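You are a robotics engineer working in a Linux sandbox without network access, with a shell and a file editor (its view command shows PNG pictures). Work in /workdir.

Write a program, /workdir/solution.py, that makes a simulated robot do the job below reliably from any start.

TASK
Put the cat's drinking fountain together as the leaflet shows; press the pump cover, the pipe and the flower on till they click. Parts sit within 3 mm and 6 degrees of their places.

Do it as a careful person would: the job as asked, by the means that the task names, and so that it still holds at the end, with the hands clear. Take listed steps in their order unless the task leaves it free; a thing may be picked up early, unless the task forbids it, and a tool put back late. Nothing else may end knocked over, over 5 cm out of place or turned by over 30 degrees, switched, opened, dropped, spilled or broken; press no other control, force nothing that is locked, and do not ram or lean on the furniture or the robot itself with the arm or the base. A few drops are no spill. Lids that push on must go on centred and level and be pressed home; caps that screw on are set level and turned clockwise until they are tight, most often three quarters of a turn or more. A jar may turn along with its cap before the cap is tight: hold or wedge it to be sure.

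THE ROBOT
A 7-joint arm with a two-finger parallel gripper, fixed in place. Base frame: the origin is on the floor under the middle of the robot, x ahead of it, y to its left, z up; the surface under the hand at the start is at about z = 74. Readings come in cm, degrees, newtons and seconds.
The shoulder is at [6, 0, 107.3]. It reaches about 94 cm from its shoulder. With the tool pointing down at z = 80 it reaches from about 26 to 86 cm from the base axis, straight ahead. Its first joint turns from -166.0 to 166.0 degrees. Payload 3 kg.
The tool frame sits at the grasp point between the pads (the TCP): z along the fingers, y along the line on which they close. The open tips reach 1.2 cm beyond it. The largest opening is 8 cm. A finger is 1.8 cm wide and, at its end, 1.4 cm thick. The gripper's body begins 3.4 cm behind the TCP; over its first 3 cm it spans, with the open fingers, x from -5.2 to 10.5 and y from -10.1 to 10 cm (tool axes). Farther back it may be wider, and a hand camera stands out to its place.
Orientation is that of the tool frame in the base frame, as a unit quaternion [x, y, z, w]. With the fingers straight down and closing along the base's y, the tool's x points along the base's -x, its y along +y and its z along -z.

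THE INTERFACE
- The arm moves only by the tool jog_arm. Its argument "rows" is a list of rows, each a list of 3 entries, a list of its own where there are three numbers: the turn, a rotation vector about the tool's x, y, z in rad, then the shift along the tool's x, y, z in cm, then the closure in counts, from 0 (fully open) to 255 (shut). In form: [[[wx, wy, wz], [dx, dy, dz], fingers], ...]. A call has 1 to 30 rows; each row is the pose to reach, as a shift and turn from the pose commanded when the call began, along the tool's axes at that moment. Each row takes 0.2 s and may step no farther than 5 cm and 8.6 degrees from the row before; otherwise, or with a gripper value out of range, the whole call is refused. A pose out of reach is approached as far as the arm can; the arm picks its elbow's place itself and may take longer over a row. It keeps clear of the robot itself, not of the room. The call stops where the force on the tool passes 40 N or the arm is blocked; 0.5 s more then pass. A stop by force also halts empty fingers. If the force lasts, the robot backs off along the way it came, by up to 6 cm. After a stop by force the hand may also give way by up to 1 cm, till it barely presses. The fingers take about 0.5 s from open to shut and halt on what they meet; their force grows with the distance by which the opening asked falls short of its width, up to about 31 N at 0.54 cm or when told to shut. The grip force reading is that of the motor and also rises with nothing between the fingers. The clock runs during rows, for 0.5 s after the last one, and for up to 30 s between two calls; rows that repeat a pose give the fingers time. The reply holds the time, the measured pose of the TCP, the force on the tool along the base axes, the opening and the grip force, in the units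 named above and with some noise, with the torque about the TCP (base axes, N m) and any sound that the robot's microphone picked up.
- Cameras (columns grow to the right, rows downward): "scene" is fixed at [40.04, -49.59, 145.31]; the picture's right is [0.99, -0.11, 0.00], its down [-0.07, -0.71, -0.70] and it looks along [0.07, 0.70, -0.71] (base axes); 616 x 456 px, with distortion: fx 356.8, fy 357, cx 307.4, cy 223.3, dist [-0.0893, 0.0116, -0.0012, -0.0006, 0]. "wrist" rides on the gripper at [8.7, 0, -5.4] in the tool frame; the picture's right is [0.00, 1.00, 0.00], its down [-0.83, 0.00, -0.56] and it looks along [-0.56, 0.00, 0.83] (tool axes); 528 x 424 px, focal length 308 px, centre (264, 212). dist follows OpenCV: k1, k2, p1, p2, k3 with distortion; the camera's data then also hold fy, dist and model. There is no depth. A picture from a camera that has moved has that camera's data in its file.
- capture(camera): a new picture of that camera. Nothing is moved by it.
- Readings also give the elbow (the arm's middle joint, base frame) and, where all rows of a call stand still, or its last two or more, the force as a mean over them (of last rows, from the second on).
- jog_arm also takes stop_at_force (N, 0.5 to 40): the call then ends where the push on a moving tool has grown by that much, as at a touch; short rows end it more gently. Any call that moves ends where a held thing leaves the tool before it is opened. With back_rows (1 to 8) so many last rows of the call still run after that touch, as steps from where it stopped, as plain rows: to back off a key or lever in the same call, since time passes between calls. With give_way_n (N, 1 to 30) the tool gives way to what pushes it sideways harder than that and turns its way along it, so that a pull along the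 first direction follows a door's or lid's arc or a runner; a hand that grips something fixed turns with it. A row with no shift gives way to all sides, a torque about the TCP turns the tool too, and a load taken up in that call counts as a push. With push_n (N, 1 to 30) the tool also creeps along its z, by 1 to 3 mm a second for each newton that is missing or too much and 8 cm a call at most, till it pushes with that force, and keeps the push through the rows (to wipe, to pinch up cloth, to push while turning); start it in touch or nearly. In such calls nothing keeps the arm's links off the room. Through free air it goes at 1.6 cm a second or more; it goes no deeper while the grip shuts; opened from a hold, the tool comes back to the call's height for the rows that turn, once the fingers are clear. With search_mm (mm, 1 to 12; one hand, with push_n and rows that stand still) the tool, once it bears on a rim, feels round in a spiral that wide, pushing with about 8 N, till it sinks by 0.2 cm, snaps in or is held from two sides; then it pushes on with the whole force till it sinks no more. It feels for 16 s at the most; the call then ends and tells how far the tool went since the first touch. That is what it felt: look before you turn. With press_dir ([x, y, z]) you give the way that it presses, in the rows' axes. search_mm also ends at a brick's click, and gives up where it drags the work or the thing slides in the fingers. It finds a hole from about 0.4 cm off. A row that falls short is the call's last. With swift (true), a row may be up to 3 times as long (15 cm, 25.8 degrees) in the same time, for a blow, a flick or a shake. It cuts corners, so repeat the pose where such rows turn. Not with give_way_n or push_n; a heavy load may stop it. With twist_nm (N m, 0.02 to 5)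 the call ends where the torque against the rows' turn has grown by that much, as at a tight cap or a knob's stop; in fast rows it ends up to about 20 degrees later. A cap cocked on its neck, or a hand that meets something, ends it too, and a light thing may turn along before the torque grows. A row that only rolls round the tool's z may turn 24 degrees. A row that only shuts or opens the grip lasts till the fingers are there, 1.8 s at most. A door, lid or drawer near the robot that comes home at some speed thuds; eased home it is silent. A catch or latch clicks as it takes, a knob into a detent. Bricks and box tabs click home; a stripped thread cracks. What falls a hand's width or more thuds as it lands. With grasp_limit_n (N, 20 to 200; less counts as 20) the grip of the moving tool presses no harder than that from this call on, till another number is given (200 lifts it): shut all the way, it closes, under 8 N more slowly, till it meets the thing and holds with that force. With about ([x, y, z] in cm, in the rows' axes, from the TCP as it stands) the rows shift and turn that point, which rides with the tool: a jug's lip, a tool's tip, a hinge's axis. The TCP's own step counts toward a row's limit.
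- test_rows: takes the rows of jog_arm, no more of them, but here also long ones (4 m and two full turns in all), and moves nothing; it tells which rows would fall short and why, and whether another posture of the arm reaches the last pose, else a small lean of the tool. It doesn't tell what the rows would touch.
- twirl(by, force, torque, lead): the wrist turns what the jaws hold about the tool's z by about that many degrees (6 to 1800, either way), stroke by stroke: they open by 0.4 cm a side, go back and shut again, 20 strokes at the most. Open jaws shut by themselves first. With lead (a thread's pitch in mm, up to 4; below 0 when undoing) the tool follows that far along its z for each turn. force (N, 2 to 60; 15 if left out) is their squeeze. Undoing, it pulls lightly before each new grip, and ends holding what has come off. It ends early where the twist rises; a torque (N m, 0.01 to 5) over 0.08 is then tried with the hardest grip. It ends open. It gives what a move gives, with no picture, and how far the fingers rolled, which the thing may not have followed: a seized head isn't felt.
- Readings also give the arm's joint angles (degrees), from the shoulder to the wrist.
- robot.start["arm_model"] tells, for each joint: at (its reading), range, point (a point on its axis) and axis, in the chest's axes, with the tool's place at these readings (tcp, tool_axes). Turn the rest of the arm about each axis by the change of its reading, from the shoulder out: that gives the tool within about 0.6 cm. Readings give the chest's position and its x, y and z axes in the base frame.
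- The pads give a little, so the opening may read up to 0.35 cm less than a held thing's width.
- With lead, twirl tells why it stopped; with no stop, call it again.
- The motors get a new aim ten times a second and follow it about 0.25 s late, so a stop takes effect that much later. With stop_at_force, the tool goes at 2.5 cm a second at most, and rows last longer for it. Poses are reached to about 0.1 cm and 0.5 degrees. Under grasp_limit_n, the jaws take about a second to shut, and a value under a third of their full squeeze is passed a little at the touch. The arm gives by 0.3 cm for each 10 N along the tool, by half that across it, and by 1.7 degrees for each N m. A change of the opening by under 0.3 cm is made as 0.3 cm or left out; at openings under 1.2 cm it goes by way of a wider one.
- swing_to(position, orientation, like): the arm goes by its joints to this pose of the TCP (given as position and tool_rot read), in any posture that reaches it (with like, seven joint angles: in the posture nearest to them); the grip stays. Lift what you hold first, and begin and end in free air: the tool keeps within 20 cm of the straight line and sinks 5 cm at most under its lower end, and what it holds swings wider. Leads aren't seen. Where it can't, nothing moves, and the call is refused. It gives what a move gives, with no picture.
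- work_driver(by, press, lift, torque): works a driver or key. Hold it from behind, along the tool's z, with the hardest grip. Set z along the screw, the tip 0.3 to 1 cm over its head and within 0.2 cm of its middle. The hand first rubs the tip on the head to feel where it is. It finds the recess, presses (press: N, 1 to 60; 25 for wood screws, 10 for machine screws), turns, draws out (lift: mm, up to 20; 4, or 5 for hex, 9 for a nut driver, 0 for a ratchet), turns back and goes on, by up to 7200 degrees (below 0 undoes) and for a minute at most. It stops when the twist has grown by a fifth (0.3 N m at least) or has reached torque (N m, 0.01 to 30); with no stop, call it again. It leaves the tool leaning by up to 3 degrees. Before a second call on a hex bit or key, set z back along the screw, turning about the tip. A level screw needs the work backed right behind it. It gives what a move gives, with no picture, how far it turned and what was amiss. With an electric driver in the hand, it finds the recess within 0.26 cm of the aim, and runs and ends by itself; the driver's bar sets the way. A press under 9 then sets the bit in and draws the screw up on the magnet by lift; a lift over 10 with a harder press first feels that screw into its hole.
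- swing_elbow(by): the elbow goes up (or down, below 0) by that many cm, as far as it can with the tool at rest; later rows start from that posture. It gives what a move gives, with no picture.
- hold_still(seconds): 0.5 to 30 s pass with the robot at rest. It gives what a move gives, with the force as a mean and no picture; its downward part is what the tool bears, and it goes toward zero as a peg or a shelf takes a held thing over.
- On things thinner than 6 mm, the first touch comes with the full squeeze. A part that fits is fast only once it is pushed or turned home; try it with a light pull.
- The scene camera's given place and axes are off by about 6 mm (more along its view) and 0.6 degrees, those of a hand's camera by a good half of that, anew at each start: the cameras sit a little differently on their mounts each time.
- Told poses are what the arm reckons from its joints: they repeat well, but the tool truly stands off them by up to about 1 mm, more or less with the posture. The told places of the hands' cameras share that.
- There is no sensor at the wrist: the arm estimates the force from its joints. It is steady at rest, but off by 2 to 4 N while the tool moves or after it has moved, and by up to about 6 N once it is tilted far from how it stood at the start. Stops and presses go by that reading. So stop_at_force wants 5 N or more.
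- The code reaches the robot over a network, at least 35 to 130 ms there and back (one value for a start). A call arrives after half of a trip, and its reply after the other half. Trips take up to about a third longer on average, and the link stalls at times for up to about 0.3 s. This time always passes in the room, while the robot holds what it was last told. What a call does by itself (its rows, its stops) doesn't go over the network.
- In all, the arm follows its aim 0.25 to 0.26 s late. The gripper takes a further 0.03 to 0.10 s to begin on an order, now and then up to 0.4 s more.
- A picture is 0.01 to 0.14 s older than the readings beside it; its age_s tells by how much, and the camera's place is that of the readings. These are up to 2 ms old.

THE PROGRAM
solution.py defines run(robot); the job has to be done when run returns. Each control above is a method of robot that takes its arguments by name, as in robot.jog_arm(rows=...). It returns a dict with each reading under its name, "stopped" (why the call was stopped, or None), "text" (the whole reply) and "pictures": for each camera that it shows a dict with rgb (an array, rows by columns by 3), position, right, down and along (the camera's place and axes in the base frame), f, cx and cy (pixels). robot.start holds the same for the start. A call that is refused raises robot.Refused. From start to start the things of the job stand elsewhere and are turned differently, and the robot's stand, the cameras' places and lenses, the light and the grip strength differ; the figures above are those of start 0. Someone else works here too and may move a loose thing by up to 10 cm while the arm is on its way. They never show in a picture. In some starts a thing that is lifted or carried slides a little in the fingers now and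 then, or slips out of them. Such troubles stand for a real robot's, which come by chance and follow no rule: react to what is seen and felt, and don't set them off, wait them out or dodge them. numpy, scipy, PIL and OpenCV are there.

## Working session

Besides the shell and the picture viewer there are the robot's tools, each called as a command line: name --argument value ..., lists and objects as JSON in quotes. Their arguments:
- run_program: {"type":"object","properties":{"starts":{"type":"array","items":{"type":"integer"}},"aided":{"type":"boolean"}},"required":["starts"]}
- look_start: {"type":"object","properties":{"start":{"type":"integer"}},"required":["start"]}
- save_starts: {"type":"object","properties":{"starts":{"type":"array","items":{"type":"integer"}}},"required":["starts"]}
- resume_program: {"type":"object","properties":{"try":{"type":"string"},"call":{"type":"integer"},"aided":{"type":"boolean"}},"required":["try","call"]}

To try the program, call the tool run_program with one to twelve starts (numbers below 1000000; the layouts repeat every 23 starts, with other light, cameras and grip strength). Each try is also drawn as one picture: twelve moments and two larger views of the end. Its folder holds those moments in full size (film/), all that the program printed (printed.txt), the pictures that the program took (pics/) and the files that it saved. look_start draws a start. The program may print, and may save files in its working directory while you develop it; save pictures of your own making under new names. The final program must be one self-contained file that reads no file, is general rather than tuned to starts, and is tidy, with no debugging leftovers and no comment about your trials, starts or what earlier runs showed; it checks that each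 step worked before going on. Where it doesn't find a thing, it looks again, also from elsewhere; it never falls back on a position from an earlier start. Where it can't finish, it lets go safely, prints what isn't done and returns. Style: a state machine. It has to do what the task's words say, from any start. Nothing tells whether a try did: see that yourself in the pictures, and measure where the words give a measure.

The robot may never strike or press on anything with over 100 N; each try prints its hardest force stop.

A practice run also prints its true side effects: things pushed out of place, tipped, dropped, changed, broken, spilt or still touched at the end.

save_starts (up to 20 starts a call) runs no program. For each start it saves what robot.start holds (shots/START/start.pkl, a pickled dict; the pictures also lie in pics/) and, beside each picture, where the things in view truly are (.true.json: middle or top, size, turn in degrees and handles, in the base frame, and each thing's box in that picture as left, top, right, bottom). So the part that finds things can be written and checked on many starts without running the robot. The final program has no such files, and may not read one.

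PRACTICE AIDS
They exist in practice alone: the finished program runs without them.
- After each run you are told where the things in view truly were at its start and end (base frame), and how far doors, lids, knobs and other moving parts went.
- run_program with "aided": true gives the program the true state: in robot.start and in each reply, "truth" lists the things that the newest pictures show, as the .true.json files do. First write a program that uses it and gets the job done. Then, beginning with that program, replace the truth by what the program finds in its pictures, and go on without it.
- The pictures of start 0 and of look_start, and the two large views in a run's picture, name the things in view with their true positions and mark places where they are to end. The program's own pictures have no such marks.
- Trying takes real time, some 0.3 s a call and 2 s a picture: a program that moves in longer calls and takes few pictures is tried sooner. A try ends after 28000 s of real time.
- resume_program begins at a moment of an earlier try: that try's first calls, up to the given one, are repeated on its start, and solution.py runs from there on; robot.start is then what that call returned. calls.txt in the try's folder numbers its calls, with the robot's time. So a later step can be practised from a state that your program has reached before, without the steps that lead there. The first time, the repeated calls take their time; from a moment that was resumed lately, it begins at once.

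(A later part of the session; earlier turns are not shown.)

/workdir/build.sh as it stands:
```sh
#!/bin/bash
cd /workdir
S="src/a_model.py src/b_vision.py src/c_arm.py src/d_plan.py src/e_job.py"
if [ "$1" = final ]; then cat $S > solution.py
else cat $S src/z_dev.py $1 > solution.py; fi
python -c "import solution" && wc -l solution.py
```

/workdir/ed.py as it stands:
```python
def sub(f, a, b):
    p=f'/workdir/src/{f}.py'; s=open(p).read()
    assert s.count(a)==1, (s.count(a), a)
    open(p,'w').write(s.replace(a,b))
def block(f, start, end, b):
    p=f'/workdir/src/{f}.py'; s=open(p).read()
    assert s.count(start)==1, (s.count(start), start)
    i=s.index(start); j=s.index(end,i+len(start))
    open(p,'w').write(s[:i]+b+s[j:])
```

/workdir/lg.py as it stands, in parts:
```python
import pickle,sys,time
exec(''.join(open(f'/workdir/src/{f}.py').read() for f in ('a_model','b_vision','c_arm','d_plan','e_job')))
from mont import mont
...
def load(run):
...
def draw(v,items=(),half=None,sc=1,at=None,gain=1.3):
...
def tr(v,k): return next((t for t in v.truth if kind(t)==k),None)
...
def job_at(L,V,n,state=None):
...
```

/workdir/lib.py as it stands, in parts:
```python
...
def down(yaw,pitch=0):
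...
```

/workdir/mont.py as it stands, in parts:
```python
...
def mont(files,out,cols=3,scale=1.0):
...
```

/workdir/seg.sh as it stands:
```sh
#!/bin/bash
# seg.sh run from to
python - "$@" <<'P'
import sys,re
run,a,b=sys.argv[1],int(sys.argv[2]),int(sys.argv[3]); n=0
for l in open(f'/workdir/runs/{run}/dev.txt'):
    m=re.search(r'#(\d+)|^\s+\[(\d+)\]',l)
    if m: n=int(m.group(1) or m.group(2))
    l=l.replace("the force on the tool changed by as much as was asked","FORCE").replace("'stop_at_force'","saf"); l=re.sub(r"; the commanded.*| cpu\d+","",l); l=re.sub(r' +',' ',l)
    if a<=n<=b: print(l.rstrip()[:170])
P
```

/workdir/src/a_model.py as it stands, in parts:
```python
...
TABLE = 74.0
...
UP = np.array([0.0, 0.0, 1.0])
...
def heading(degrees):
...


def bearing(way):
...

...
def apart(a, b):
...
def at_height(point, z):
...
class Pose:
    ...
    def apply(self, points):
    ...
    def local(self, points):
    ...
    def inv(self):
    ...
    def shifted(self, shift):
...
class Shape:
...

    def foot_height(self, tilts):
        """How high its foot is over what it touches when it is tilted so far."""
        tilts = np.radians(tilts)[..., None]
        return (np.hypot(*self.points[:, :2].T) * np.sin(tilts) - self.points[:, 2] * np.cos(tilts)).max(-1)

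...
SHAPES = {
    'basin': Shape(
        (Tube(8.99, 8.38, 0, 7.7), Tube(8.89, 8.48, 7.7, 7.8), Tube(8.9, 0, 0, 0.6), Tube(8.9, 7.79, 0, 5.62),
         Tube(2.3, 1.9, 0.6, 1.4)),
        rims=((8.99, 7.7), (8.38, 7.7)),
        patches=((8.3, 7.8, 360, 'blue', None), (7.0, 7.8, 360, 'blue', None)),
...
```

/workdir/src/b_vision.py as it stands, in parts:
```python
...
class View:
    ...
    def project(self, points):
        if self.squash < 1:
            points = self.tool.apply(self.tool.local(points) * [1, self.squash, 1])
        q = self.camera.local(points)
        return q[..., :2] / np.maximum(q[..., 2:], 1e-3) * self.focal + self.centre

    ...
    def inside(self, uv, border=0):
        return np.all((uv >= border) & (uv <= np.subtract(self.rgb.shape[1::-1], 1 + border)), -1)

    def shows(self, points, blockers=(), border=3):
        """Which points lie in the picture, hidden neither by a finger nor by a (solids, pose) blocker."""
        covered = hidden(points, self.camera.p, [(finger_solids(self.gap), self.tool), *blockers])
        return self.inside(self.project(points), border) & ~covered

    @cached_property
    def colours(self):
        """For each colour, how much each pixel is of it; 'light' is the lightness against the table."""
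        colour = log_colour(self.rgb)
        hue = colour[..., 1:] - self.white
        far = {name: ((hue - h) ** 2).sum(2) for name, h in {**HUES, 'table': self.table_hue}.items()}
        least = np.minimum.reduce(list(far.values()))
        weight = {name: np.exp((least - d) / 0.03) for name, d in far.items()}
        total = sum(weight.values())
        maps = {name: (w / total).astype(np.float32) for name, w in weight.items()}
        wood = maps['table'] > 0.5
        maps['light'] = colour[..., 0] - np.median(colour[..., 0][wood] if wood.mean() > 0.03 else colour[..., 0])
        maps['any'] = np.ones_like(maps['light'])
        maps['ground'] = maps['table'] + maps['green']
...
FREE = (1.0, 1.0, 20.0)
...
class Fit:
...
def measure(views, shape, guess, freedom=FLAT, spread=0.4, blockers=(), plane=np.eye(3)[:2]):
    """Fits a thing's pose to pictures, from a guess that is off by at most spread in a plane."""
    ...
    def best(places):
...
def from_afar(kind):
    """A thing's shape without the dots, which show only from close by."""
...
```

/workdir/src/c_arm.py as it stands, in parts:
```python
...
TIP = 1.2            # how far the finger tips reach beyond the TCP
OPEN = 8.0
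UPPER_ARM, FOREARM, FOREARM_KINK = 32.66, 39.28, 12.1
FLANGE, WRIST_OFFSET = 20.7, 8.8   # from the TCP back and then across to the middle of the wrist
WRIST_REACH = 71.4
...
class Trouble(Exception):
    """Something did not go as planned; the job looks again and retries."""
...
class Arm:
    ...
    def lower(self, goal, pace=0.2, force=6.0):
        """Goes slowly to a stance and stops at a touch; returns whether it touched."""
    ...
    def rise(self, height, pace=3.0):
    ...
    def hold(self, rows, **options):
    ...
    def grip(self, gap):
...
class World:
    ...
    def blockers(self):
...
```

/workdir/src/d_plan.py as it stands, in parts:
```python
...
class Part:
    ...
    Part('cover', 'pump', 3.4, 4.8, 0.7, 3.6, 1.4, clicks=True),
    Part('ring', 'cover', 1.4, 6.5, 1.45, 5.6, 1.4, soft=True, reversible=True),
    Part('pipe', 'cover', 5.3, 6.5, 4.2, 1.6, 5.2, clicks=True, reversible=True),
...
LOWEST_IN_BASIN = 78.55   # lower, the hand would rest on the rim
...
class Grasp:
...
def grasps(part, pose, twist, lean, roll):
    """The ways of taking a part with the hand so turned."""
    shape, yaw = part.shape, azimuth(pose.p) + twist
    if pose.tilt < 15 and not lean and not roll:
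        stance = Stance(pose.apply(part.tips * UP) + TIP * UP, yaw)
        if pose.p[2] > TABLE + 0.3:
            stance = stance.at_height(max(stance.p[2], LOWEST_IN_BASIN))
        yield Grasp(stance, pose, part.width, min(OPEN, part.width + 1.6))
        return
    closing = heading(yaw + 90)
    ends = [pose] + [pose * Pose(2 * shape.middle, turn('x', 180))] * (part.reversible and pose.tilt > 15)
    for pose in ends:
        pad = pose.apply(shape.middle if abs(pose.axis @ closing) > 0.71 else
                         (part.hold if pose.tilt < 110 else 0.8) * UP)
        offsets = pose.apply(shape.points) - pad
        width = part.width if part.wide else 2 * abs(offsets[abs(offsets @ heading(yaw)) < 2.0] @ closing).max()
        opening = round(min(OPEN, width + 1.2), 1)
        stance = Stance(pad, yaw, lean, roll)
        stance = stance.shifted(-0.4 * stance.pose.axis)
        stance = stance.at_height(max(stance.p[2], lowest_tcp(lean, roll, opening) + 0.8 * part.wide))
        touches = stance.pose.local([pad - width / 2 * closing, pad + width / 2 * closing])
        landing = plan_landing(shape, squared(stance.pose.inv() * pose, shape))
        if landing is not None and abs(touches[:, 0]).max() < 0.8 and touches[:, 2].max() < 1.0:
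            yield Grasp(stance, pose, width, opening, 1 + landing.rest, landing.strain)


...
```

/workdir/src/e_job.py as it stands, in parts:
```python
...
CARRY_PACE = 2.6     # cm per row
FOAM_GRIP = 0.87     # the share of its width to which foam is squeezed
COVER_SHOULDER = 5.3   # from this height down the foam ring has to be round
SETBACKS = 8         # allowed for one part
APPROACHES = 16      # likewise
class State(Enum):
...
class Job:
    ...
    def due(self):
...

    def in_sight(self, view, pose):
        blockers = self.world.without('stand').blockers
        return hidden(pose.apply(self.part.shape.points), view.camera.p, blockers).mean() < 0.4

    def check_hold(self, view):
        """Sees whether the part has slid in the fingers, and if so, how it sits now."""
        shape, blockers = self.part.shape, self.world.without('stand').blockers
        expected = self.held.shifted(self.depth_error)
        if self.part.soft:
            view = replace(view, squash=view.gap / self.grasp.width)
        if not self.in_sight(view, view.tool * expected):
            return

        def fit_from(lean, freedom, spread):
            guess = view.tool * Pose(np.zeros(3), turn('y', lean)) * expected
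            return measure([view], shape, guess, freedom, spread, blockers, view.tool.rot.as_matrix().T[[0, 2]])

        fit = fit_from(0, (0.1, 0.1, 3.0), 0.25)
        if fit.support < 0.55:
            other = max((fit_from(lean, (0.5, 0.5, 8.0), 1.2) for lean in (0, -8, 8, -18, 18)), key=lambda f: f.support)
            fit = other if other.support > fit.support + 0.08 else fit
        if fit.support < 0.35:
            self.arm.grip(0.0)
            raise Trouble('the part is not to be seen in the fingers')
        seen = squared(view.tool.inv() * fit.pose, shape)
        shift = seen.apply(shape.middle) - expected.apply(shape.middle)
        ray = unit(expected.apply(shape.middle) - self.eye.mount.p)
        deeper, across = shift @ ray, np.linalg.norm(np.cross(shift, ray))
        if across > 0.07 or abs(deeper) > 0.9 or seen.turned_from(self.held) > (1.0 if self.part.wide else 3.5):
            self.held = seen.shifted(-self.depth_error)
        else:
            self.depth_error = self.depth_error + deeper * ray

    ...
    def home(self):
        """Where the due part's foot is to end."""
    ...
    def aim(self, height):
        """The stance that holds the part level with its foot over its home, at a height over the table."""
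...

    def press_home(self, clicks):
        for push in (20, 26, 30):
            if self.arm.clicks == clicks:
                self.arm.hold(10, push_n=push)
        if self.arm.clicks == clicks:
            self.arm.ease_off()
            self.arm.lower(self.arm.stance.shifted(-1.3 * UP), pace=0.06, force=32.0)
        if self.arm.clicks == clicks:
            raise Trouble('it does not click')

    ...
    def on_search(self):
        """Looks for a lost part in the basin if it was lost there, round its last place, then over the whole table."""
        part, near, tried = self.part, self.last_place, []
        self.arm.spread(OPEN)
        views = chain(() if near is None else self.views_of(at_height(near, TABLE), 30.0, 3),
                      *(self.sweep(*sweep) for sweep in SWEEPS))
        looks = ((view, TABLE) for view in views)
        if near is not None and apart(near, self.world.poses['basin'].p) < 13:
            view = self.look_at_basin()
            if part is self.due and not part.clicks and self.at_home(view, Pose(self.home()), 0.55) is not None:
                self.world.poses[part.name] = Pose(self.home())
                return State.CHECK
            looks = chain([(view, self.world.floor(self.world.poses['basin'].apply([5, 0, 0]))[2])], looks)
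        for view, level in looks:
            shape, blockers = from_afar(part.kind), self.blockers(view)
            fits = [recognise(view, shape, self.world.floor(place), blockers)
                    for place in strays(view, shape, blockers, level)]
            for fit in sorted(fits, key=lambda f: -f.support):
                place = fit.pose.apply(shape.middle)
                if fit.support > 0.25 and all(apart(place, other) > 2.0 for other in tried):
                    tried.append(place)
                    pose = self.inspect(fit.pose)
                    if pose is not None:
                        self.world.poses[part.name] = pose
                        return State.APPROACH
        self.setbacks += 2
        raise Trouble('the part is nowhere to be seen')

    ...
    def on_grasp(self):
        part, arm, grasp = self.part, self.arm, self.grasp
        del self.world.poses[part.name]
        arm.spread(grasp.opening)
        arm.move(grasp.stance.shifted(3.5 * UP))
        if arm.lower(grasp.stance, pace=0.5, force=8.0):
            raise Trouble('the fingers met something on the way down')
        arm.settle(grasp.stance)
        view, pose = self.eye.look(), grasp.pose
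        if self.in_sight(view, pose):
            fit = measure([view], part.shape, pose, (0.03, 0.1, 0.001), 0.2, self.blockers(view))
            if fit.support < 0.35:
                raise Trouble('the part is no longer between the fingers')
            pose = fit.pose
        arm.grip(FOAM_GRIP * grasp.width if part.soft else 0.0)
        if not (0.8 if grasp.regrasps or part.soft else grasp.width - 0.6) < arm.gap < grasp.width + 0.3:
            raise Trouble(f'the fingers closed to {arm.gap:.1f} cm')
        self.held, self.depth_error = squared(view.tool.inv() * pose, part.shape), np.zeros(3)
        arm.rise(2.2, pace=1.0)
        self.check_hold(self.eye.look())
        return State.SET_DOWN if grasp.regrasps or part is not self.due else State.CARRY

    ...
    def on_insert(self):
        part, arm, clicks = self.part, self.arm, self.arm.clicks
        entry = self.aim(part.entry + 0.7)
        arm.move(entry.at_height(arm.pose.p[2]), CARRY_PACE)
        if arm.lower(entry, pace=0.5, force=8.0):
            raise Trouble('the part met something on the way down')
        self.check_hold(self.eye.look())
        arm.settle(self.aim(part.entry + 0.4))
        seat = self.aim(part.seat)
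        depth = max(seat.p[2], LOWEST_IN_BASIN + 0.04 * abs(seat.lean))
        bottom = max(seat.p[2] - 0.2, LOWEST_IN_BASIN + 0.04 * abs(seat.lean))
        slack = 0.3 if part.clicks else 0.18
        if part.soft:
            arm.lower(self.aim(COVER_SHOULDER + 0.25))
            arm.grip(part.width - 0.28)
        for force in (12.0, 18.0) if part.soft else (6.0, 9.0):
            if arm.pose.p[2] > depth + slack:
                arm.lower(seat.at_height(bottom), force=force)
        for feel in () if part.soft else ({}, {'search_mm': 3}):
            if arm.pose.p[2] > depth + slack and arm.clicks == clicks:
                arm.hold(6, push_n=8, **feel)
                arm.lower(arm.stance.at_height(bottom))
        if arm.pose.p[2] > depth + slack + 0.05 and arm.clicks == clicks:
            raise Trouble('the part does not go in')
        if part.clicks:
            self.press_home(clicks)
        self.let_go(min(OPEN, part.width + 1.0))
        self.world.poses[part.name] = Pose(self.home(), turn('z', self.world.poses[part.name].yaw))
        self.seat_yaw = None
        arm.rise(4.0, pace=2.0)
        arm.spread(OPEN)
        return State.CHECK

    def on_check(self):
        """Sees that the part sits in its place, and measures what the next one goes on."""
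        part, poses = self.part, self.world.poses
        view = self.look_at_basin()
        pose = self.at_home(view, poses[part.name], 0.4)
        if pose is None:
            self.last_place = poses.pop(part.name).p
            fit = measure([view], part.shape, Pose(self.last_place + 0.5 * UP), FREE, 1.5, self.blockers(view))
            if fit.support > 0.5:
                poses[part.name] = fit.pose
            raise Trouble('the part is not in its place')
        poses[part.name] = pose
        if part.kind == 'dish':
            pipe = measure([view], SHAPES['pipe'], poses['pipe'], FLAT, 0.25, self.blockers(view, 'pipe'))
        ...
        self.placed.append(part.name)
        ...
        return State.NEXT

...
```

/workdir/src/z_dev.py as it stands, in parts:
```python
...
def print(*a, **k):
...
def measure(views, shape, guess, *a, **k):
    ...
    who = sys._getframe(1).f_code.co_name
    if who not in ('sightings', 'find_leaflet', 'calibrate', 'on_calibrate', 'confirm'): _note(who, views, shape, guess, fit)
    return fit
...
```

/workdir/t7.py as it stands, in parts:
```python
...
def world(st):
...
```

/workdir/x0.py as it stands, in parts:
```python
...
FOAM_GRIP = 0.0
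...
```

View /tmp/a.png

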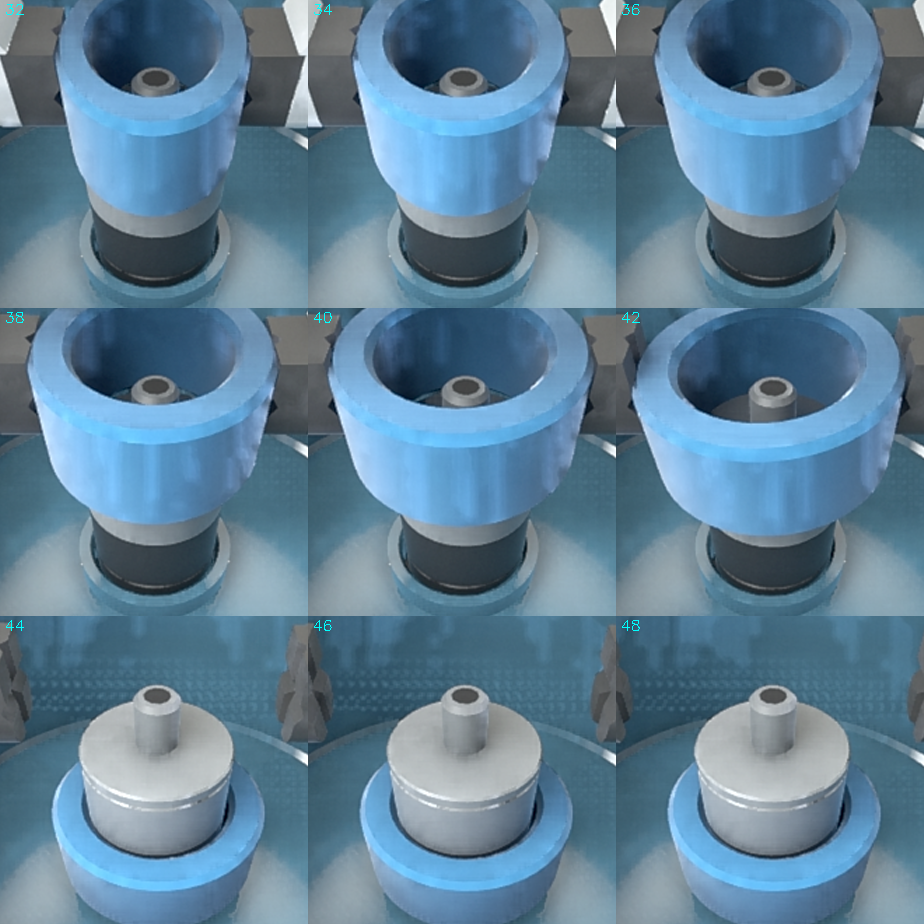

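```bash
cd /workdir && python - <<'E'
from ed import *
sub('b_vision', """        q = self.camera.local(points)
        return q[..., :2] / np.maximum(q[..., 2:], 1e-3) * self.focal * [self.squash, 1] + self.centre""",
"""        if self.squash < 1:
            points = self.tool.apply(self.tool.local(points) * [1, self.squash, 1])
        q = self.camera.local(points)
        return q[..., :2] / np.maximum(q[..., 2:], 1e-3) * self.focal + self.centre""")
E
cat > t21.py <<'E'
from lg import *
ims=[]
for run,ns in (('033_start8',(12,18,21)),('032_start8',(13,19))):
  L,V=load(run)
  for n in ns:
    v=V[n]; out=[]
    for add in (-0.1,0,0.1,0.2,0.3):
        w=replace(v,squash=(v.gap+add)/5.6,gap=5.6); w.n=n
        f=measure([w],SHAPES['ring'],v.tool*v.held,(0.1,0.1,3.0),0.25,(),v.tool.rot.as_matrix().T[[0,2]])
        out.append(f"{add}: {f.support:.2f} {(v.tool.inv()*f.pose).p}")
        if add==0.1: ims.append(draw(w,[('ring',f.pose)],half=110,sc=1.4,at=v.tool.apply([0,0,1])))
    print(n,v.gap,v.held.p,*out)
mont(ims[:3],'/tmp/a.png',3)
E
python t21.py
```

```text
12 2.46 [ 0.04 -0.    1.62] -0.1: 0.53 [0.53 0.04 1.32] 0: 0.63 [0.26 0.06 1.5 ] 0.1: 0.76 [0.11 0.05 1.59] 0.2: 0.71 [-0.02  0.04  1.67] 0.3: 0.52 [-0.14  0.03  1.75]
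18 2.46 [ 0.04 -0.    1.62] -0.1: 0.57 [0.61 0.05 1.29] 0: 0.66 [0.33 0.05 1.47] 0.1: 0.75 [0.14 0.04 1.58] 0.2: 0.73 [-0.01  0.04  1.67] 0.3: 0.54 [-0.11  0.03  1.74]
21 2.46 [ 0.04 -0.    1.62] -0.1: 0.45 [0.42 0.02 1.41] 0: 0.62 [0.28 0.04 1.49] 0.1: 0.72 [0.15 0.04 1.57] 0.2: 0.71 [0.   0.04 1.67] 0.3: 0.48 [-0.05  0.1   1.68]
13 2.46 [-0.05  0.    2.65] -0.1: 0.51 [0.37 0.02 2.4 ] 0: 0.63 [0.2  0.03 2.53] 0.1: 0.79 [0.02 0.05 2.66] 0.2: 0.80 [-0.1   0.04  2.76] 0.3: 0.66 [-0.23  0.02  2.86]
19 2.42 [-0.05  0.    2.65] -0.1: 0.53 [ 0.31 -0.    2.46] 0: 0.61 [0.3  0.03 2.48] 0.1: 0.75 [0.13 0.03 2.61] 0.2: 0.79 [-0.04  0.03  2.74] 0.3: 0.78 [-0.17  0.02  2.84]
```

View /tmp/a.png

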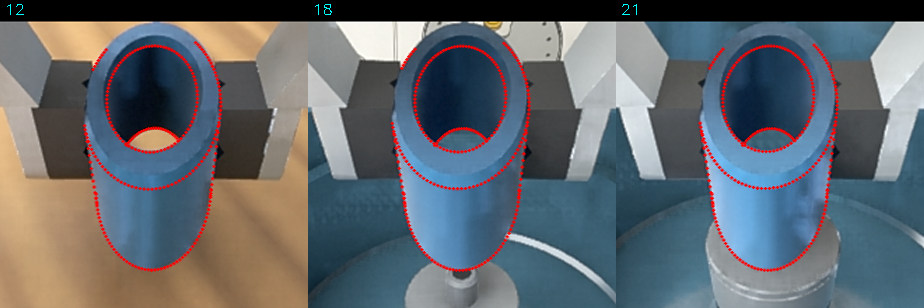

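```bash
cd /workdir && python - <<'E'
from ed import *
sub('d_plan', "Part('ring', 'cover', 1.4, 6.5, 1.45, 5.6, 1.4, soft=True", "Part('ring', 'cover', 1.4, 6.5, 0.55, 5.6, 1.3, soft=True")
sub('d_plan', """        if pose.p[2] > TABLE + 0.3:
            stance = stance.at_height(max(stance.p[2], LOWEST_IN_BASIN))
        yield Grasp(stance, pose, part.width, min(OPEN, part.width + 1.6))
        return
""", """        grasp = Grasp(stance, pose, part.width, min(OPEN, part.width + 1.6))
        yield grasp
        if 0 < LOWEST_IN_BASIN - stance.p[2] < 0.55:
            yield replace(grasp, stance=stance.at_height(LOWEST_IN_BASIN), strain=3.0)
        return
""")
sub('e_job', """FOAM_GRIP = 0.87     # the share of its width to which foam is squeezed
COVER_SHOULDER = 5.3   # from this height down the foam ring has to be round
""", """COVER_SHOULDER = 5.33   # from this height down the foam ring has to be round
""")
sub('e_job', "view = replace(view, squash=view.gap / self.grasp.width)", "view = replace(view, gap=self.grasp.width, squash=(view.gap + PAD_GIVE) / self.grasp.width)")
sub('c_arm', "OPEN = 8.0\n", "OPEN = 8.0\nPAD_GIVE = 0.15\n")
sub('e_job', """        arm.grip(FOAM_GRIP * grasp.width if part.soft else 0.0)
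        if not""", """        if part.soft and apart(pose.p, self.world.poses['basin'].p) < 4:
            arm.grip(grasp.width + 0.2)   # squeezed flat, the ring would clamp the cover
            arm.grip(grasp.width - 0.3)
            arm.rise(1.8, pace=0.6)
        arm.grip(0.0)
        if not""")
block('e_job', "        seat = self.aim(part.seat)\n", "        if part.clicks:\n            self.press_home", """        if part.soft:
            self.slide_on()
        else:
            self.seat(clicks)
""")
sub('e_job', """    def press_home(self, clicks):
""", """    def seat(self, clicks):
        \"\"\"Lowers the part into its place, feeling for it if it catches on an edge.\"\"\"
        part, arm = self.part, self.arm
        seat = self.aim(part.seat)
        limit = LOWEST_IN_BASIN + 0.04 * abs(seat.lean)
        bottom = max(seat.p[2] - 0.2, limit)
        enough = max(seat.p[2], limit) + (0.3 if part.clicks else 0.18)
        for force in (6.0, 9.0):
            if arm.pose.p[2] > enough:
                arm.lower(seat.at_height(bottom), force=force)
        for feel in ({}, {'search_mm': 3}):
            if arm.pose.p[2] > enough and arm.clicks == clicks:
                arm.hold(6, push_n=8, **feel)
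                arm.lower(arm.stance.at_height(bottom))
        if arm.pose.p[2] > enough + 0.05 and arm.clicks == clicks:
            raise Trouble('the part does not go in')

    def slide_on(self):
        \"\"\"Sets the squeezed ring on the cover and lets it spring back slowly, so that the fingers guide it down.\"\"\"
        shoulder = self.aim(COVER_SHOULDER)
        if self.arm.lower(shoulder, pace=0.1) and self.arm.pose.p[2] > shoulder.p[2] + 0.5:
            raise Trouble('the part does not go on')
        for gap in self.part.width + 0.35 * np.arange(-7, 2):
            self.arm.grip(gap)

    def press_home(self, clicks):
""")
sub('e_job', """    def in_sight(self, view, pose):
""", """    def perched(self, view):
        \"\"\"The pose of the due part if a view of the basin shows it caught above its place, else None.\"\"\"
        part, shape = self.due, from_afar(self.due.kind)
        leans = [(0, 0)] + [(yaw, tilt) for yaw in range(0, 360, 45) for tilt in ((8,) if part.wide else (20, 40))]
        rots = [Rot.from_euler('ZY', lean, degrees=True) for lean in leans]
        middles = [at_height(self.home(), TABLE + z) + shape.middle for z in np.arange(part.entry, part.seat, -1.0)]
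        fit = max((measure([view], shape, Pose(middle - rot.apply(shape.middle), rot), FREE, 1.8, self.blockers(view))
                   for middle in middles for rot in rots), key=lambda f: f.support)
        return fit.pose if fit.support > 0.58 else None

    def in_sight(self, view, pose):
""")
sub('e_job', """                return State.CHECK
            looks = chain(""", """                return State.CHECK
            pose = self.perched(view) if part is self.due else None
            if pose is not None:
                self.world.poses[part.name] = pose
                return State.APPROACH
            looks = chain(""")
sub('e_job', """            fit = measure([view], part.shape, Pose(self.last_place + 0.5 * UP), FREE, 1.5, self.blockers(view))
            if fit.support > 0.5:
                poses[part.name] = fit.pose
""", "")
sub('z_dev', "'on_calibrate', 'confirm')", "'on_calibrate', 'confirm', '<genexpr>')")
E
cat > t22.py <<'E'
from lg import *
ims=[]
for run,n,sn in (('029_start10',169,167),('029_start11',194,194),('029_start8',202,202),('029_start10',141,139)):
    L,V=load(run); j=job_at(L,V,sn); j.world.poses.pop('ring',None); j.held=None
    v=V[n]; t=time.time()
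    _m=measure; best=[]
    def measure(*a,**k):
        f=_m(*a,**k); best.append(f.support); return f
    p=j.perched(v); measure=_m; T=tr(v,'ring')
    print(run,n,time.time()-t,np.sort(best)[-4:],None if p is None else (p.apply([0,0,1.1]),p.tilt),T and (T['centre'],T['tilt']))
    ims.append(draw(v,[('ring',p)] if p else [],half=80,sc=1.5,at=j.home()+[0,0,4]))
mont(ims,'/tmp/a.png',4)
E
python t22.py; cat t7.py | head -30
```

```text
029_start10 169 3.803013563156128 [] (array([52.14, 21.09, 79.46]), 46.89136420012794) ([52.2, 21.2, 79.4], 46)
029_start11 194 3.895472764968872 [] (array([ 57.05, -19.21,  79.5 ]), 19.220519517907363) ([56.9, -19.3, 79.5], 19)
029_start8 202 4.0529985427856445 [] (array([57.09, 14.18, 76.34]), 2.1316828637926526) ([57.1, 14.1, 76.5], 0)
029_start10 141 3.87434720993042 [] None ([50.8, 54.1, 75.1], 0)
from lg import *
from layouts import layout
def world(st):
    W=World(); n=0
    for t in layout(st):
        k=kind(t); p=at_height(t['centre'],t['foot_top_z'][0])
        if k=='leaflet': p=p-9.65*heading(t['yaw']+90)
        if k=='filter': n+=1; k=f'filter {n}'
        if k.split()[0] in SHAPES: W.poses[k]=Pose(p,turn('z',t['yaw']))
    return W
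if __name__=='__main__':
  for st in range(12):
    W=world(st); out=[]
    for s in PARTS:
        t0=time.time(); pose=W.poses.pop(s.name); g=plan_grasp(W,s,pose)
        if g is None: out.append(f'{s.name} FAIL {time.time()-t0:.0f}s'); continue
        room=W.clearance([g.stance.shifted(h*UP) for h in (0,2,5,10)],g.opening); q=g.stance.polar
        if g.regrasps or room<1.3: out.append(f"{s.name} r{q[0]:.0f} tw{q[3]:.0f} l{q[4]:.0f} ro{q[5]:.0f} room{room:.1f} {time.time()-t0:.0f}s")
    print(st,out)
```

```bash
cd /workdir && python t7.py; cat > xb.py <<'E'
_aim = Job.aim; _slide = Job.slide_on
def aim(self, h):
    s = _aim(self, h); return s.shifted(s.pose.rot.apply(OFF[0])) if OFF else s
def slide_on(self):
    _slide(self); OFF[:1] = []
Job.aim = aim; Job.slide_on = slide_on
_next = Job.on_next
Job.on_next = lambda self: State.FINISH if 'ring' in self.placed else _next(self)
E
(cat xa.py xb.py; echo "OFF=[[0.45,0,0],[0,0.35,0],[-0.3,0,0],[0,-0.25,0],[0.2,0,0],[0,0.15,0]]") > x0.py; ./build.sh x0.py
```

```text
0 ['pump r81 tw0 l8 ro0 room5.0 1s']
1 ['pump r87 tw175 l-32 ro0 room2.8 1s', 'impeller r80 tw-0 l8 ro0 room5.0 1s']
2 ['cover r83 tw20 l14 ro0 room1.5 1s']
3 ['impeller r76 tw-70 l20 ro0 room1.8 2s', 'filter 2 FAIL 3s']
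4 ['pump r84 tw-25 l20 ro0 room3.0 1s', 'cover r72 tw10 l0 ro0 room0.5 1s', 'flower r81 tw0 l8 ro0 room2.6 1s']
5 ['filter 1 r86 tw0 l25 ro0 room5.0 1s']
6 ['pipe r82 tw0 l8 ro0 room2.7 1s']
7 ['pump r84 tw-5 l20 ro0 room2.6 1s', 'cover r69 tw-5 l-20 ro0 room1.4 2s']
8 ['pump r86 tw15 l28 ro0 room1.0 1s', 'impeller r78 tw-65 l0 ro0 room0.8 0s']
9 ['filter 2 r80 tw0 l8 ro0 room5.0 1s']
10 ['impeller r86 tw-25 l25 ro0 room1.6 1s', 'cover r66 tw135 l0 ro0 room1.1 1s', 'pipe r81 tw0 l8 ro0 room2.7 1s', 'filter 1 r87 tw0 l28 ro0 room3.9 1s']
11 ['cover r69 tw25 l-14 ro0 room0.5 6s', 'filter 1 r81 tw0 l8 ro0 room3.7 1s']
2080 solution.py
```

resume_program --try "029_start8" --call 162 --aided true

```text
start 8: the program ran to its end; ended at 714 s after 237 calls; force stops 0; side effects: none; picture: runs/034_start8/film.png
truly, at the start (base frame, cm): fountain basin middle [57.1, 14.1, 77.9], turned -84.0 degrees; fountain pump middle [68.8, 59.6, 75.6], turned 60.0 degrees; pump impeller middle [66.6, 48.5, 75.6], turned -128.0 degrees; foam ring middle [50.7, 61.3, 75.1], turned -53.0 degrees; filter tray middle [52.5, -7.5, 75.0], turned 12.0 degrees; carbon filter middle [67.0, -10.9, 74.7], turned -82.0 degrees; carbon filter middle [77.9, -8.9, 74.7], turned 58.0 degrees; drinking dish middle [52.9, 35.5, 75.4], turned -77.0 degrees; pump cover middle [76.3, -25.9, 75.5], turned 91.0 degrees; riser pipe middle [58.7, 52.9, 77.7], turned -76.0 degrees; flower spout middle [55.7, -22.3, 75.2], turned -82.0 degrees; leaflet middle [78.5, 23.2, 87.3], turned -79.0 degrees
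truly, at the end (base frame, cm): fountain basin middle [57.1, 14.1, 77.9], turned -84.0 degrees; filter tray middle [52.5, -7.5, 75.0], turned 12.0 degrees; carbon filter middle [67.0, -10.9, 74.7], turned -82.0 degrees; carbon filter middle [77.9, -8.9, 74.7], turned 58.0 degrees; drinking dish middle [52.9, 35.5, 75.4], turned -77.0 degrees; riser pipe middle [58.7, 52.9, 77.7], turned -76.0 degrees; flower spout middle [55.7, -22.3, 75.2], turned -82.0 degrees
#38 ring: the part is not in its place | #94 ring: the part is not in its place | #106 ring: the fingers closed to 0.5 cm | #168 ring: the part is nowhere to be seen | #236 ring: the part is nowhere to be seen | #237 Not done: ring, pipe, tray, filter 1, filter 2, dish, flower
```

```bash
cd /workdir && ./seg.sh $(ls runs | tail -1) 10 400 | grep -v "basin_shift" | head -90
```

```text
 [12] fit_from ring sup 0.79 d [-0.09 -0.15 -0. ] tilt 0.5 tool [0.17 0.04 1.67] err [-0.06 0.03 0.05] ttilt 0
on_carry ring #12 t284
 [18] fit_from ring sup 0.72 d [-0.04 0.02 0.02] tilt 1.0 tool [0.2 0.03 1.65] err [-0.03 0.12 0.06] ttilt 0
on_insert ring #18 t298
 #20 t302 {saf: 8.0} [56.87, 14.14, 82.88] F[-1.0, 0.6, 3.2] gap 2.46 41.6 []
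 [21] fit_from ring sup 0.72 d [-0.02 0.03 -0. ] tilt 0.6 tool [0.2 0.03 1.65] err [-0.03 0.13 0.02] ttilt 0
 #25 t310 {saf: 6.0} [56.87, 14.09, 81.0] F[-2.0, 0.5, 1.2] gap 2.46 41.4 []
on_check ring #36 t326
 [38] at_home ring sup 0.48 d [-0.07 -0.01 0.85] tilt 0.0 tool [ 3.46 -0.01 11.74] err [ 1.1 0.36 -2.05] ttilt 47
ring: the part is not in its place
on_recover ring #38 t327
on_approach ring #39 t329
on_search ring #39 t329
 [41] at_home ring sup 0.48 d [-0.08 -0.01 0.84] tilt 0.0 tool [ 3.52 0.1 11.83] err [ 1.09 0.37 -2.06] ttilt 47
on_approach ring #41 t330
 [43] on_find ring sup 0.90 d [ 0.03 -0.01 -0. ] tilt 46.9 tool [-0.96 -0.15 11.24] err [0.01 0.09 0.01] ttilt 47
on_grasp ring #43 t336 grasp [51.76 15.54 79.95 -3.14 0. 0. ] n1
 #45 t341 {saf: 8.0} [55.88, 13.88, 79.95] F[-1.0, 0.7, 2.0] gap 6.71 0.0 []
 [46] on_grasp ring sup 0.83 d [-0.05 -0.03 0.01] tilt 46.9 tool [-0.88 -0.04 1.27] err [-0.04 0.06 0.02] ttilt 47
 #48 t343 {} [55.88, 13.88, 79.95] F[-0.8, 0.5, 1.9] gap 5.23 1.3 ['stopped in row 3: the held thing left the tool
 [53] fit_from ring sup 0.66 d [ 0.1 0.07 -0.32] tilt 42.2 tool [-0.99 0.05 1.59] err [ 0.09 0.15 -0.09] ttilt 41
on_set_down ring #53 t350
 [57] fit_from ring sup 0.82 d [0.02 0.04 0.1 ] tilt 1.3 tool [-0.9 0.02 1.54] err [ 0.06 0.02 -0.04] ttilt 2
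 #59 t366 {saf: 6.0} [65.99, 0.0, 75.77] F[-1.5, -2.1, 2.8] gap 2.46 40.4 ["stopped in row 18: FORCE
on_approach ring #61 t370
 #65 t384 {'by': 30} [66.03, 0.3, 85.66] F[-0.7, -0.9, 0.5] gap 7.96 0.1 ['out of reach, approached as far as the arm can: row 1']
 [66] on_find ring sup 0.81 d [ 0.03 0.12 -0. ] tilt 0.0 tool [-0.09 -0.06 11.63] err [ 0.03 0.04 -0. ] ttilt 0
on_grasp ring #66 t384 grasp [ 60.03 0.42 75.75 149.89 0. 0. ] n0
 #68 t388 {saf: 8.0} [66.08, 0.41, 75.74] F[-1.1, 0.3, 0.6] gap 7.14 0.0 []
 [70] on_grasp ring sup 0.79 d [-0.03 0.01 0.01] tilt 0.0 tool [-0.06 0.05 1.73] err [-0. 0.05 0.01] ttilt 0
 [73] fit_from ring sup 0.83 d [-0.02 -0.02 -0. ] tilt 0.6 tool [-0.07 0.02 1.73] err [-0.05 -0. 0. ] ttilt 1
on_carry ring #73 t393
 [76] fit_from ring sup 0.76 d [-0.05 0.03 0.03] tilt 0.3 tool [-0.03 0.04 1.71] err [0.03 0.12 0. ] ttilt 1
on_insert ring #76 t402
 #78 t406 {saf: 8.0} [57.01, 14.52, 82.94] F[-0.5, -0.8, 1.8] gap 2.46 41.6 []
 [79] fit_from ring sup 0.77 d [-0.03 0.03 0.02] tilt 0.2 tool [-0.02 0.04 1.7 ] err [0.04 0.07 0.07] ttilt 0
 #81 t412 {saf: 6.0} [57.06, 14.51, 81.05] F[-1.0, -0.9, 3.9] gap 2.46 41.4 []
on_check ring #92 t427
 [94] at_home ring sup 0.46 d [0.34 0.37 0.44] tilt 0.0 tool [ 3.05 0.23 12.21] err [ 0.73 -0.18 -2.56] ttilt 37
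ring: the part is not in its place
on_recover ring #94 t428
on_approach ring #95 t430
on_search ring #95 t430
 [97] at_home ring sup 0.39 d [0.23 0.41 0.09] tilt 0.0 tool [ 3.27 0.32 12.48] err [ 0.61 -0.15 -2.91] ttilt 37
on_approach ring #97 t432
 [99] on_find ring sup 0.97 d [-0.01 -0.02 0. ] tilt 37.2 tool [ 0. -0.77 11.37] err [-0.02 0.11 0.04] ttilt 37
on_grasp ring #99 t438 grasp [52.88 16.39 80.1 7.55 0. 0. ] n1
 #101 t442 {saf: 8.0} [56.75, 14.91, 80.14] F[-1.0, 1.8, 2.1] gap 7.1 0.1 []
 [102] on_grasp ring sup 0.86 d [ 0. -0.02 -0.01] tilt 37.2 tool [ 0.02 -0.78 1.47] err [-0.01 0.09 0.03] ttilt 37
ring: the fingers closed to 0.5 cm
on_recover ring #106 t449
on_approach ring #108 t452
on_search ring #108 t452
 [110] at_home ring sup 0.29 d [ 0.18 0.11 -0.88] tilt 0.0 tool [ 3.24 0.06 13.49] err [ 1.57 -4.85 -1.58] ttilt 134
 [110] recognise ring sup 0.21 d [-0.08 -6.37 2.8 ] tilt 90.0 tool [ 3.11 6. 11.21] err [-0.14 1.98 -0.4 ] ttilt 134
 [110] recognise ring sup 0.14 d [-2.15 -4.62 0. ] tilt 0.0 tool [-2.25 5.91 14.02] err [ 5.34 2.24 -2.1 ] ttilt 134
 [110] recognise ring sup 0.00 d [10.1 4.63 0. ] tilt 0.0 tool [-34.15 -20.26 14.07] err [ 42.95 -14.73 -2.1 ] ttilt 134
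 [110] recognise ring sup 0.00 d [ 3.96 -3.82 0. ] tilt 0.0 tool [-35.43 -36.53 14.06] err [ 48.43 -30.1 -2.1 ] ttilt 134
 [113] recognise ring sup 0.14 d [ 3.39 -1.46 2.8 ] tilt 90.0 tool [-36.85 14.68 17.75] err [-38.05 62.03 -0.4 ] ttilt 134
 [113] recognise ring sup 0.00 d [0.8 2.14 0. ] tilt 0.0 tool [-46.95 -9.7 16.94] err [-12.95 63.79 -2.1 ] ttilt 134
 [115] recognise ring sup 0.13 d [7.08 0.75 2.8 ] tilt 90.0 tool [-1.3 24.44 30.69] err [-42.11 29.14 -0.4 ] ttilt 134
 [115] recognise ring sup 0.33 d [3.71 2.31 2.8 ] tilt 90.0 tool [-29.7 34.21 20.39] err [-27.93 59. -0.4 ] ttilt 134
 [115] recognise ring sup 0.42 d [ 0.45 -2.18 2.8 ] tilt 90.0 tool [-31.29 32.94 19.81] err [-25.86 59.37 -0.4 ] ttilt 134
 [117] on_find ring sup 0.16 d [-0.76 0.6 0. ] tilt 90.0 tool [-2.12 2.01 8.76] err [-26.63 60. -0.4 ] ttilt 134
 [117] recognise ring sup 0.13 d [-3.7 -0.65 2.8 ] tilt 90.0 tool [-0.45 3.43 8.75] err [-28.83 59.53 -0.4 ] ttilt 134
 #119 t480 {'by': 30} [31.85, 74.79, 85.01] F[0.1, -2.4, 0.7] gap 8.0 0.0 ['out of reach, approached as far as the arm can: row 1']
 [120] on_find ring sup 0.15 d [0.31 1.25 0. ] tilt 90.0 tool [-3.76 0.08 9.17] err [-25.55 60.57 -0.4 ] ttilt 134
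 [120] recognise ring sup 0.15 d [2.62 2.19 2.8 ] tilt 90.0 tool [-3.05 -3.4 9.01] err [-24.31 61.81 -0.4 ] ttilt 134
 [122] on_find ring sup 0.15 d [0.38 0.79 0. ] tilt 90.0 tool [-2.47 0.87 8.87] err [-27.55 59.82 -0.4 ] ttilt 134
 [122] recognise ring sup 0.13 d [-2.04 -1.67 2.8 ] tilt 90.0 tool [0.11 1.54 8.86] err [-30.23 58.39 -0.4 ] ttilt 134
 [124] on_find ring sup 0.17 d [ 1.26 0.9 -0. ] tilt 90.0 tool [-2.62 -0.52 8.84] err [-26.66 59.84 -0.4 ] ttilt 134
 [124] recognise ring sup 0.14 d [-0.57 1.57 0. ] tilt 0.0 tool [-3.7 -0.28 11.64] err [-28.5 60.57 -2.1 ] ttilt 134
 [132] recognise ring sup 0.00 d [-1.5 -1.8 0. ] tilt 0.0 tool [-21.41 -36.56 26.25] err [ -8.04 -78.86 -2.1 ] ttilt 134
 [132] recognise ring sup 0.50 d [-3.25 0.77 2.8 ] tilt 90.0 tool [-21.83 34.04 23.26] err [ 23.04 -16.57 -0.4 ] ttilt 134
 [132] recognise ring sup 0.23 d [-0.99 0.83 2.8 ] tilt 90.0 tool [-25.51 -33.99 21.8 ] err [ -1.05 -79.17 -0.4 ] ttilt 134
 [132] recognise ring sup 0.22 d [-1.6 2.88 2.8 ] tilt 90.0 tool [-27.33 -33.73 21.14] err [ -1.25 -78.97 -0.4 ] ttilt 134
 [132] recognise ring sup 0.00 d [ 1.55 -1.69 0. ] tilt 0.0 tool [-47.33 -16.21 16.92] err [ 25.52 -72.06 -2.1 ] ttilt 134
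 [134] on_find ring sup 0.10 d [-1. -0.76 -0. ] tilt 90.0 tool [-3.17 0.93 9.11] err [ 22.14 -17.32 -0.4 ] ttilt 134
 [134] recognise ring sup 0.14 d [-2.04 -0.37 2.8 ] tilt 90.0 tool [-2.55 2.04 8.84] err [ 21.94 -17.51 -0.4 ] ttilt 134
 [136] on_find ring sup 0.15 d [-1.26 0.21 0. ] tilt 90.0 tool [-2.43 1.8 8.93] err [ 21.75 -16.36 -0.4 ] ttilt 134
 [136] recognise ring sup 0.12 d [3.26 1.68 2.8 ] tilt 90.0 tool [-5.69 -1.21 9.62] err [ 26.29 -15.99 -0.4 ] ttilt 134
 [139] recognise ring sup 0.13 d [-0.89 5.3 2.8 ] tilt 90.0 tool [-27.76 -12.51 20.87] err [-14.67 -80.91 -0.4 ] ttilt 134
 [139] recognise ring sup 0.22 d [-2.21 -1.14 2.8 ] tilt 90.0 tool [-35.39 -2.31 18.18] err [ 0.19 -80.5 -0.4 ] ttilt 134
 [139] recognise ring sup 0.25 d [-2.79 -0.82 2.8 ] tilt 90.0 tool [-37.41 -19.23 17.37] err [-11.22 -93.64 -0.4 ] ttilt 134
 #141 t527 {'by': 30} [51.73, -35.71, 105.99] F[0.3, -1.0, 1.1] gap 8.0 0.1 ['out of reach, approached as far as the arm can: row 1']
 [142] recognise ring sup 0.17 d [-1.2 -3.64 2.8 ] tilt 90.0 tool [ 7.4 -14.65 31.48] err [-23.03 -57.5 -0.4 ] ttilt 134
 [142] recognise ring sup 0.18 d [-1.82 6.83 0. ] tilt 0.0 tool [-21.16 -17.89 28.15] err [ -3.57 -77.96 -2.1 ] ttilt 134
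 [144] recognise ring sup 0.35 d [-1.08 1.07 2.8 ] tilt 90.0 tool [-22.85 22.03 25.13] err [ 28.35 -15.38 -0.4 ] ttilt 134
 [146] on_find ring sup 0.05 d [-1.21 -0.24 -0. ] tilt 90.0 tool [-3.68 1.15 9.42] err [ 27.16 -15.61 -0.4 ] ttilt 134
 [146] recognise ring sup 0.12 d [-3.02 1.52 -0. ] tilt 0.0 tool [-3.23 2.94 12.27] err [ 25.33 -13.86 -2.1 ] ttilt 134
```

```bash
cd /workdir && python - <<'E'
from ed import *
sub('d_plan', """    closing = heading(yaw + 90)
    ends =""", """    closing = heading(yaw + 90)
    skew = np.degrees(np.arcsin(min(1.0, abs(pose.axis @ closing))))
    if pose.tilt > 15 and 0 < skew - shape.diagonal / 2 < 45:
        return   # taken by its corners, the part could turn either way
    ends =""")
sub('d_plan', """        pad = pose.apply(shape.middle if abs(pose.axis @ closing) > 0.71 else
                         (part.hold if pose.tilt < 110 else 0.8) * UP)""", """        pad = pose.apply(shape.middle if skew > 45 else (part.hold if pose.tilt < 110 else 0.8) * UP)""")
sub('a_model', """    def foot_height(self, tilts):""", """    @cached_property
    def diagonal(self):
        \"\"\"The slope from one side of its foot to the other side of its top.\"\"\"
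        return bearing([np.hypot(*self.points[:, :2].T).max(), self.middle[2]])

    def foot_height(self, tilts):""")
E
(cat xa.py xb.py; echo "OFF=[[0,0.3,0],[-0.3,0,0],[0,-0.25,0],[0.25,0,0],[0,0.2,0],[0.2,0,0]]") > x0.py; ./build.sh x0.py
cat > sm.sh <<'E'
#!/bin/bash
./seg.sh ${1:-$(ls runs | tail -1)} 0 1000 | grep -v "basin_shift\|recognise\|fit_from\|on_find\|saf: 8\|^on_[acinrs]\|\] on_grasp\|'by'" | head -${2:-50}
E
chmod +x sm.sh; grep "grasp \[\|drag" runs/027_start3/dev.txt | head -3
```

```text
2087 solution.py
on_drag filter 2 #7 t398 cpu8
on_grasp filter 2 #14 t414 cpu9 grasp [ 80.3  -39.93  75.52  65.02   8.     0.  ] n1
on_grasp filter 2 #32 t439 cpu10 grasp [ 76.64 -40.77  76.05  50.04   0.     0.  ] n0
```

resume_program --try "029_start8" --call 162 --aided true

```text
start 8: the program ran to its end; ended at 822 s after 295 calls; force stops 0; side effects: none; picture: runs/035_start8/film.png
truly, at the start (base frame, cm): fountain basin middle [57.1, 14.1, 77.9], turned -84.0 degrees; fountain pump middle [68.8, 59.6, 75.6], turned 60.0 degrees; pump impeller middle [66.6, 48.5, 75.6], turned -128.0 degrees; foam ring middle [50.7, 61.3, 75.1], turned -53.0 degrees; filter tray middle [52.5, -7.5, 75.0], turned 12.0 degrees; carbon filter middle [67.0, -10.9, 74.7], turned -82.0 degrees; carbon filter middle [77.9, -8.9, 74.7], turned 58.0 degrees; drinking dish middle [52.9, 35.5, 75.4], turned -77.0 degrees; pump cover middle [76.3, -25.9, 75.5], turned 91.0 degrees; riser pipe middle [58.7, 52.9, 77.7], turned -76.0 degrees; flower spout middle [55.7, -22.3, 75.2], turned -82.0 degrees; leaflet middle [78.5, 23.2, 87.3], turned -79.0 degrees
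truly, at the end (base frame, cm): fountain basin middle [57.1, 14.1, 77.9], turned -84.0 degrees; foam ring middle [57.3, 13.6, 79.5], turned -168.0 degrees; filter tray middle [52.5, -7.5, 75.0], turned 12.0 degrees; carbon filter middle [67.0, -10.9, 74.7], turned -82.0 degrees; carbon filter middle [77.9, -8.9, 74.7], turned 58.0 degrees; drinking dish middle [52.9, 35.5, 75.4], turned -77.0 degrees; pump cover middle [57.0, 14.2, 79.0], turned 131.0 degrees; riser pipe middle [58.7, 52.9, 77.7], turned -76.0 degrees; flower spout middle [55.7, -22.3, 75.2], turned -82.0 degrees; leaflet middle [78.5, 23.2, 87.3], turned -79.0 degrees
#37 ring: the part is not in its place | #97 ring: the part is not in its place | #164 ring: the part is nowhere to be seen | #234 ring: the part is nowhere to be seen | #294 ring: the part is not in its place | #295 Not done: ring, pipe, tray, filter 1, filter 2, dish, flower
```

```bash
cd /workdir && ./sm.sh
```

```text
on_grasp ring #3 t272 grasp [75.87 53.9 75.75 19.98 0. 0. ] n0
 #24 t309 {saf: 6.0} [57.08, 14.44, 81.17] F[0.7, 0.5, 2.8] gap 2.5 40.1 []
 [37] at_home ring sup 0.18 d [0.33 0.15 0.48] tilt 0.0 tool [ 3.04 0.07 12.07] err [ 0.59 -0.86 -2.42] ttilt 47
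ring: the part is not in its place
 [40] at_home ring sup 0.23 d [0.07 0.22 0. ] tilt 0.0 tool [ 3.3 0.2 12.61] err [ 0.3 -0.78 -2.9 ] ttilt 47
on_grasp ring #42 t339 grasp [ 53.21 16.87 79.95 -95.76 0. 0. ] n1
 #61 t375 {saf: 6.0} [42.03, 22.03, 75.9] F[-2.6, -0.1, 1.1] gap 2.46 41.6 []
on_grasp ring #65 t385 grasp [ 42.25 30.94 75.75 -24.81 0. 0. ] n0
 #84 t413 {saf: 6.0} [57.36, 14.25, 81.12] F[-1.0, -1.5, 1.9] gap 2.46 41.7 []
 [97] at_home ring sup 0.27 d [ 0.21 -0.01 -0.16] tilt 0.0 tool [ 3.23 -0.14 12.74] err [-0.93 -0.22 -3.06] ttilt 49
ring: the part is not in its place
 [100] at_home ring sup 0.30 d [ 0.19 0.02 -0.17] tilt 0.0 tool [ 3.28 0.02 12.78] err [-0.93 -0.2 -3.07] ttilt 49
ring: the part is nowhere to be seen
 [167] at_home ring sup 0.31 d [ 0.21 0.01 -0.17] tilt 0.0 tool [ 3.31 -0.12 12.85] err [-0.91 -0.2 -3.07] ttilt 49
ring: the part is nowhere to be seen
 [238] at_home ring sup 0.32 d [ 0.18 0.06 -0.16] tilt 0.0 tool [ 3.34 -0.03 12.75] err [-0.95 -0.13 -3.06] ttilt 49
on_grasp ring #240 t730 grasp [54.52 15.47 80. -0.42 -8. 0. ] n1
 #258 t764 {saf: 6.0} [36.05, 26.03, 76.34] F[1.1, -0.8, 3.1] gap 2.46 41.8 ["stopped in row 15: FORCE
on_grasp ring #262 t772 grasp [39.73 41.2 75.75 -0.56 0. 0. ] n0
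 #281 t801 {saf: 6.0} [57.3, 13.95, 81.14] F[-2.4, -0.5, 2.9] gap 2.46 38.7 []
 [294] at_home ring sup 0.28 d [ 0.48 -0.06 -0.02] tilt 0.0 tool [ 3.03 -0.23 12.63] err [ 0.36 0.52 -3.02] ttilt 31
ring: the part is not in its place
on_finish ring #294 t820
Not done: ring, pipe, tray, filter 1, filter 2, dish, flower
corr [-0.04 0.06 0.58] [ 0.15 -0.34 -0.07] white [-0.02 -0. ] [ 0.29 -0.39]
```

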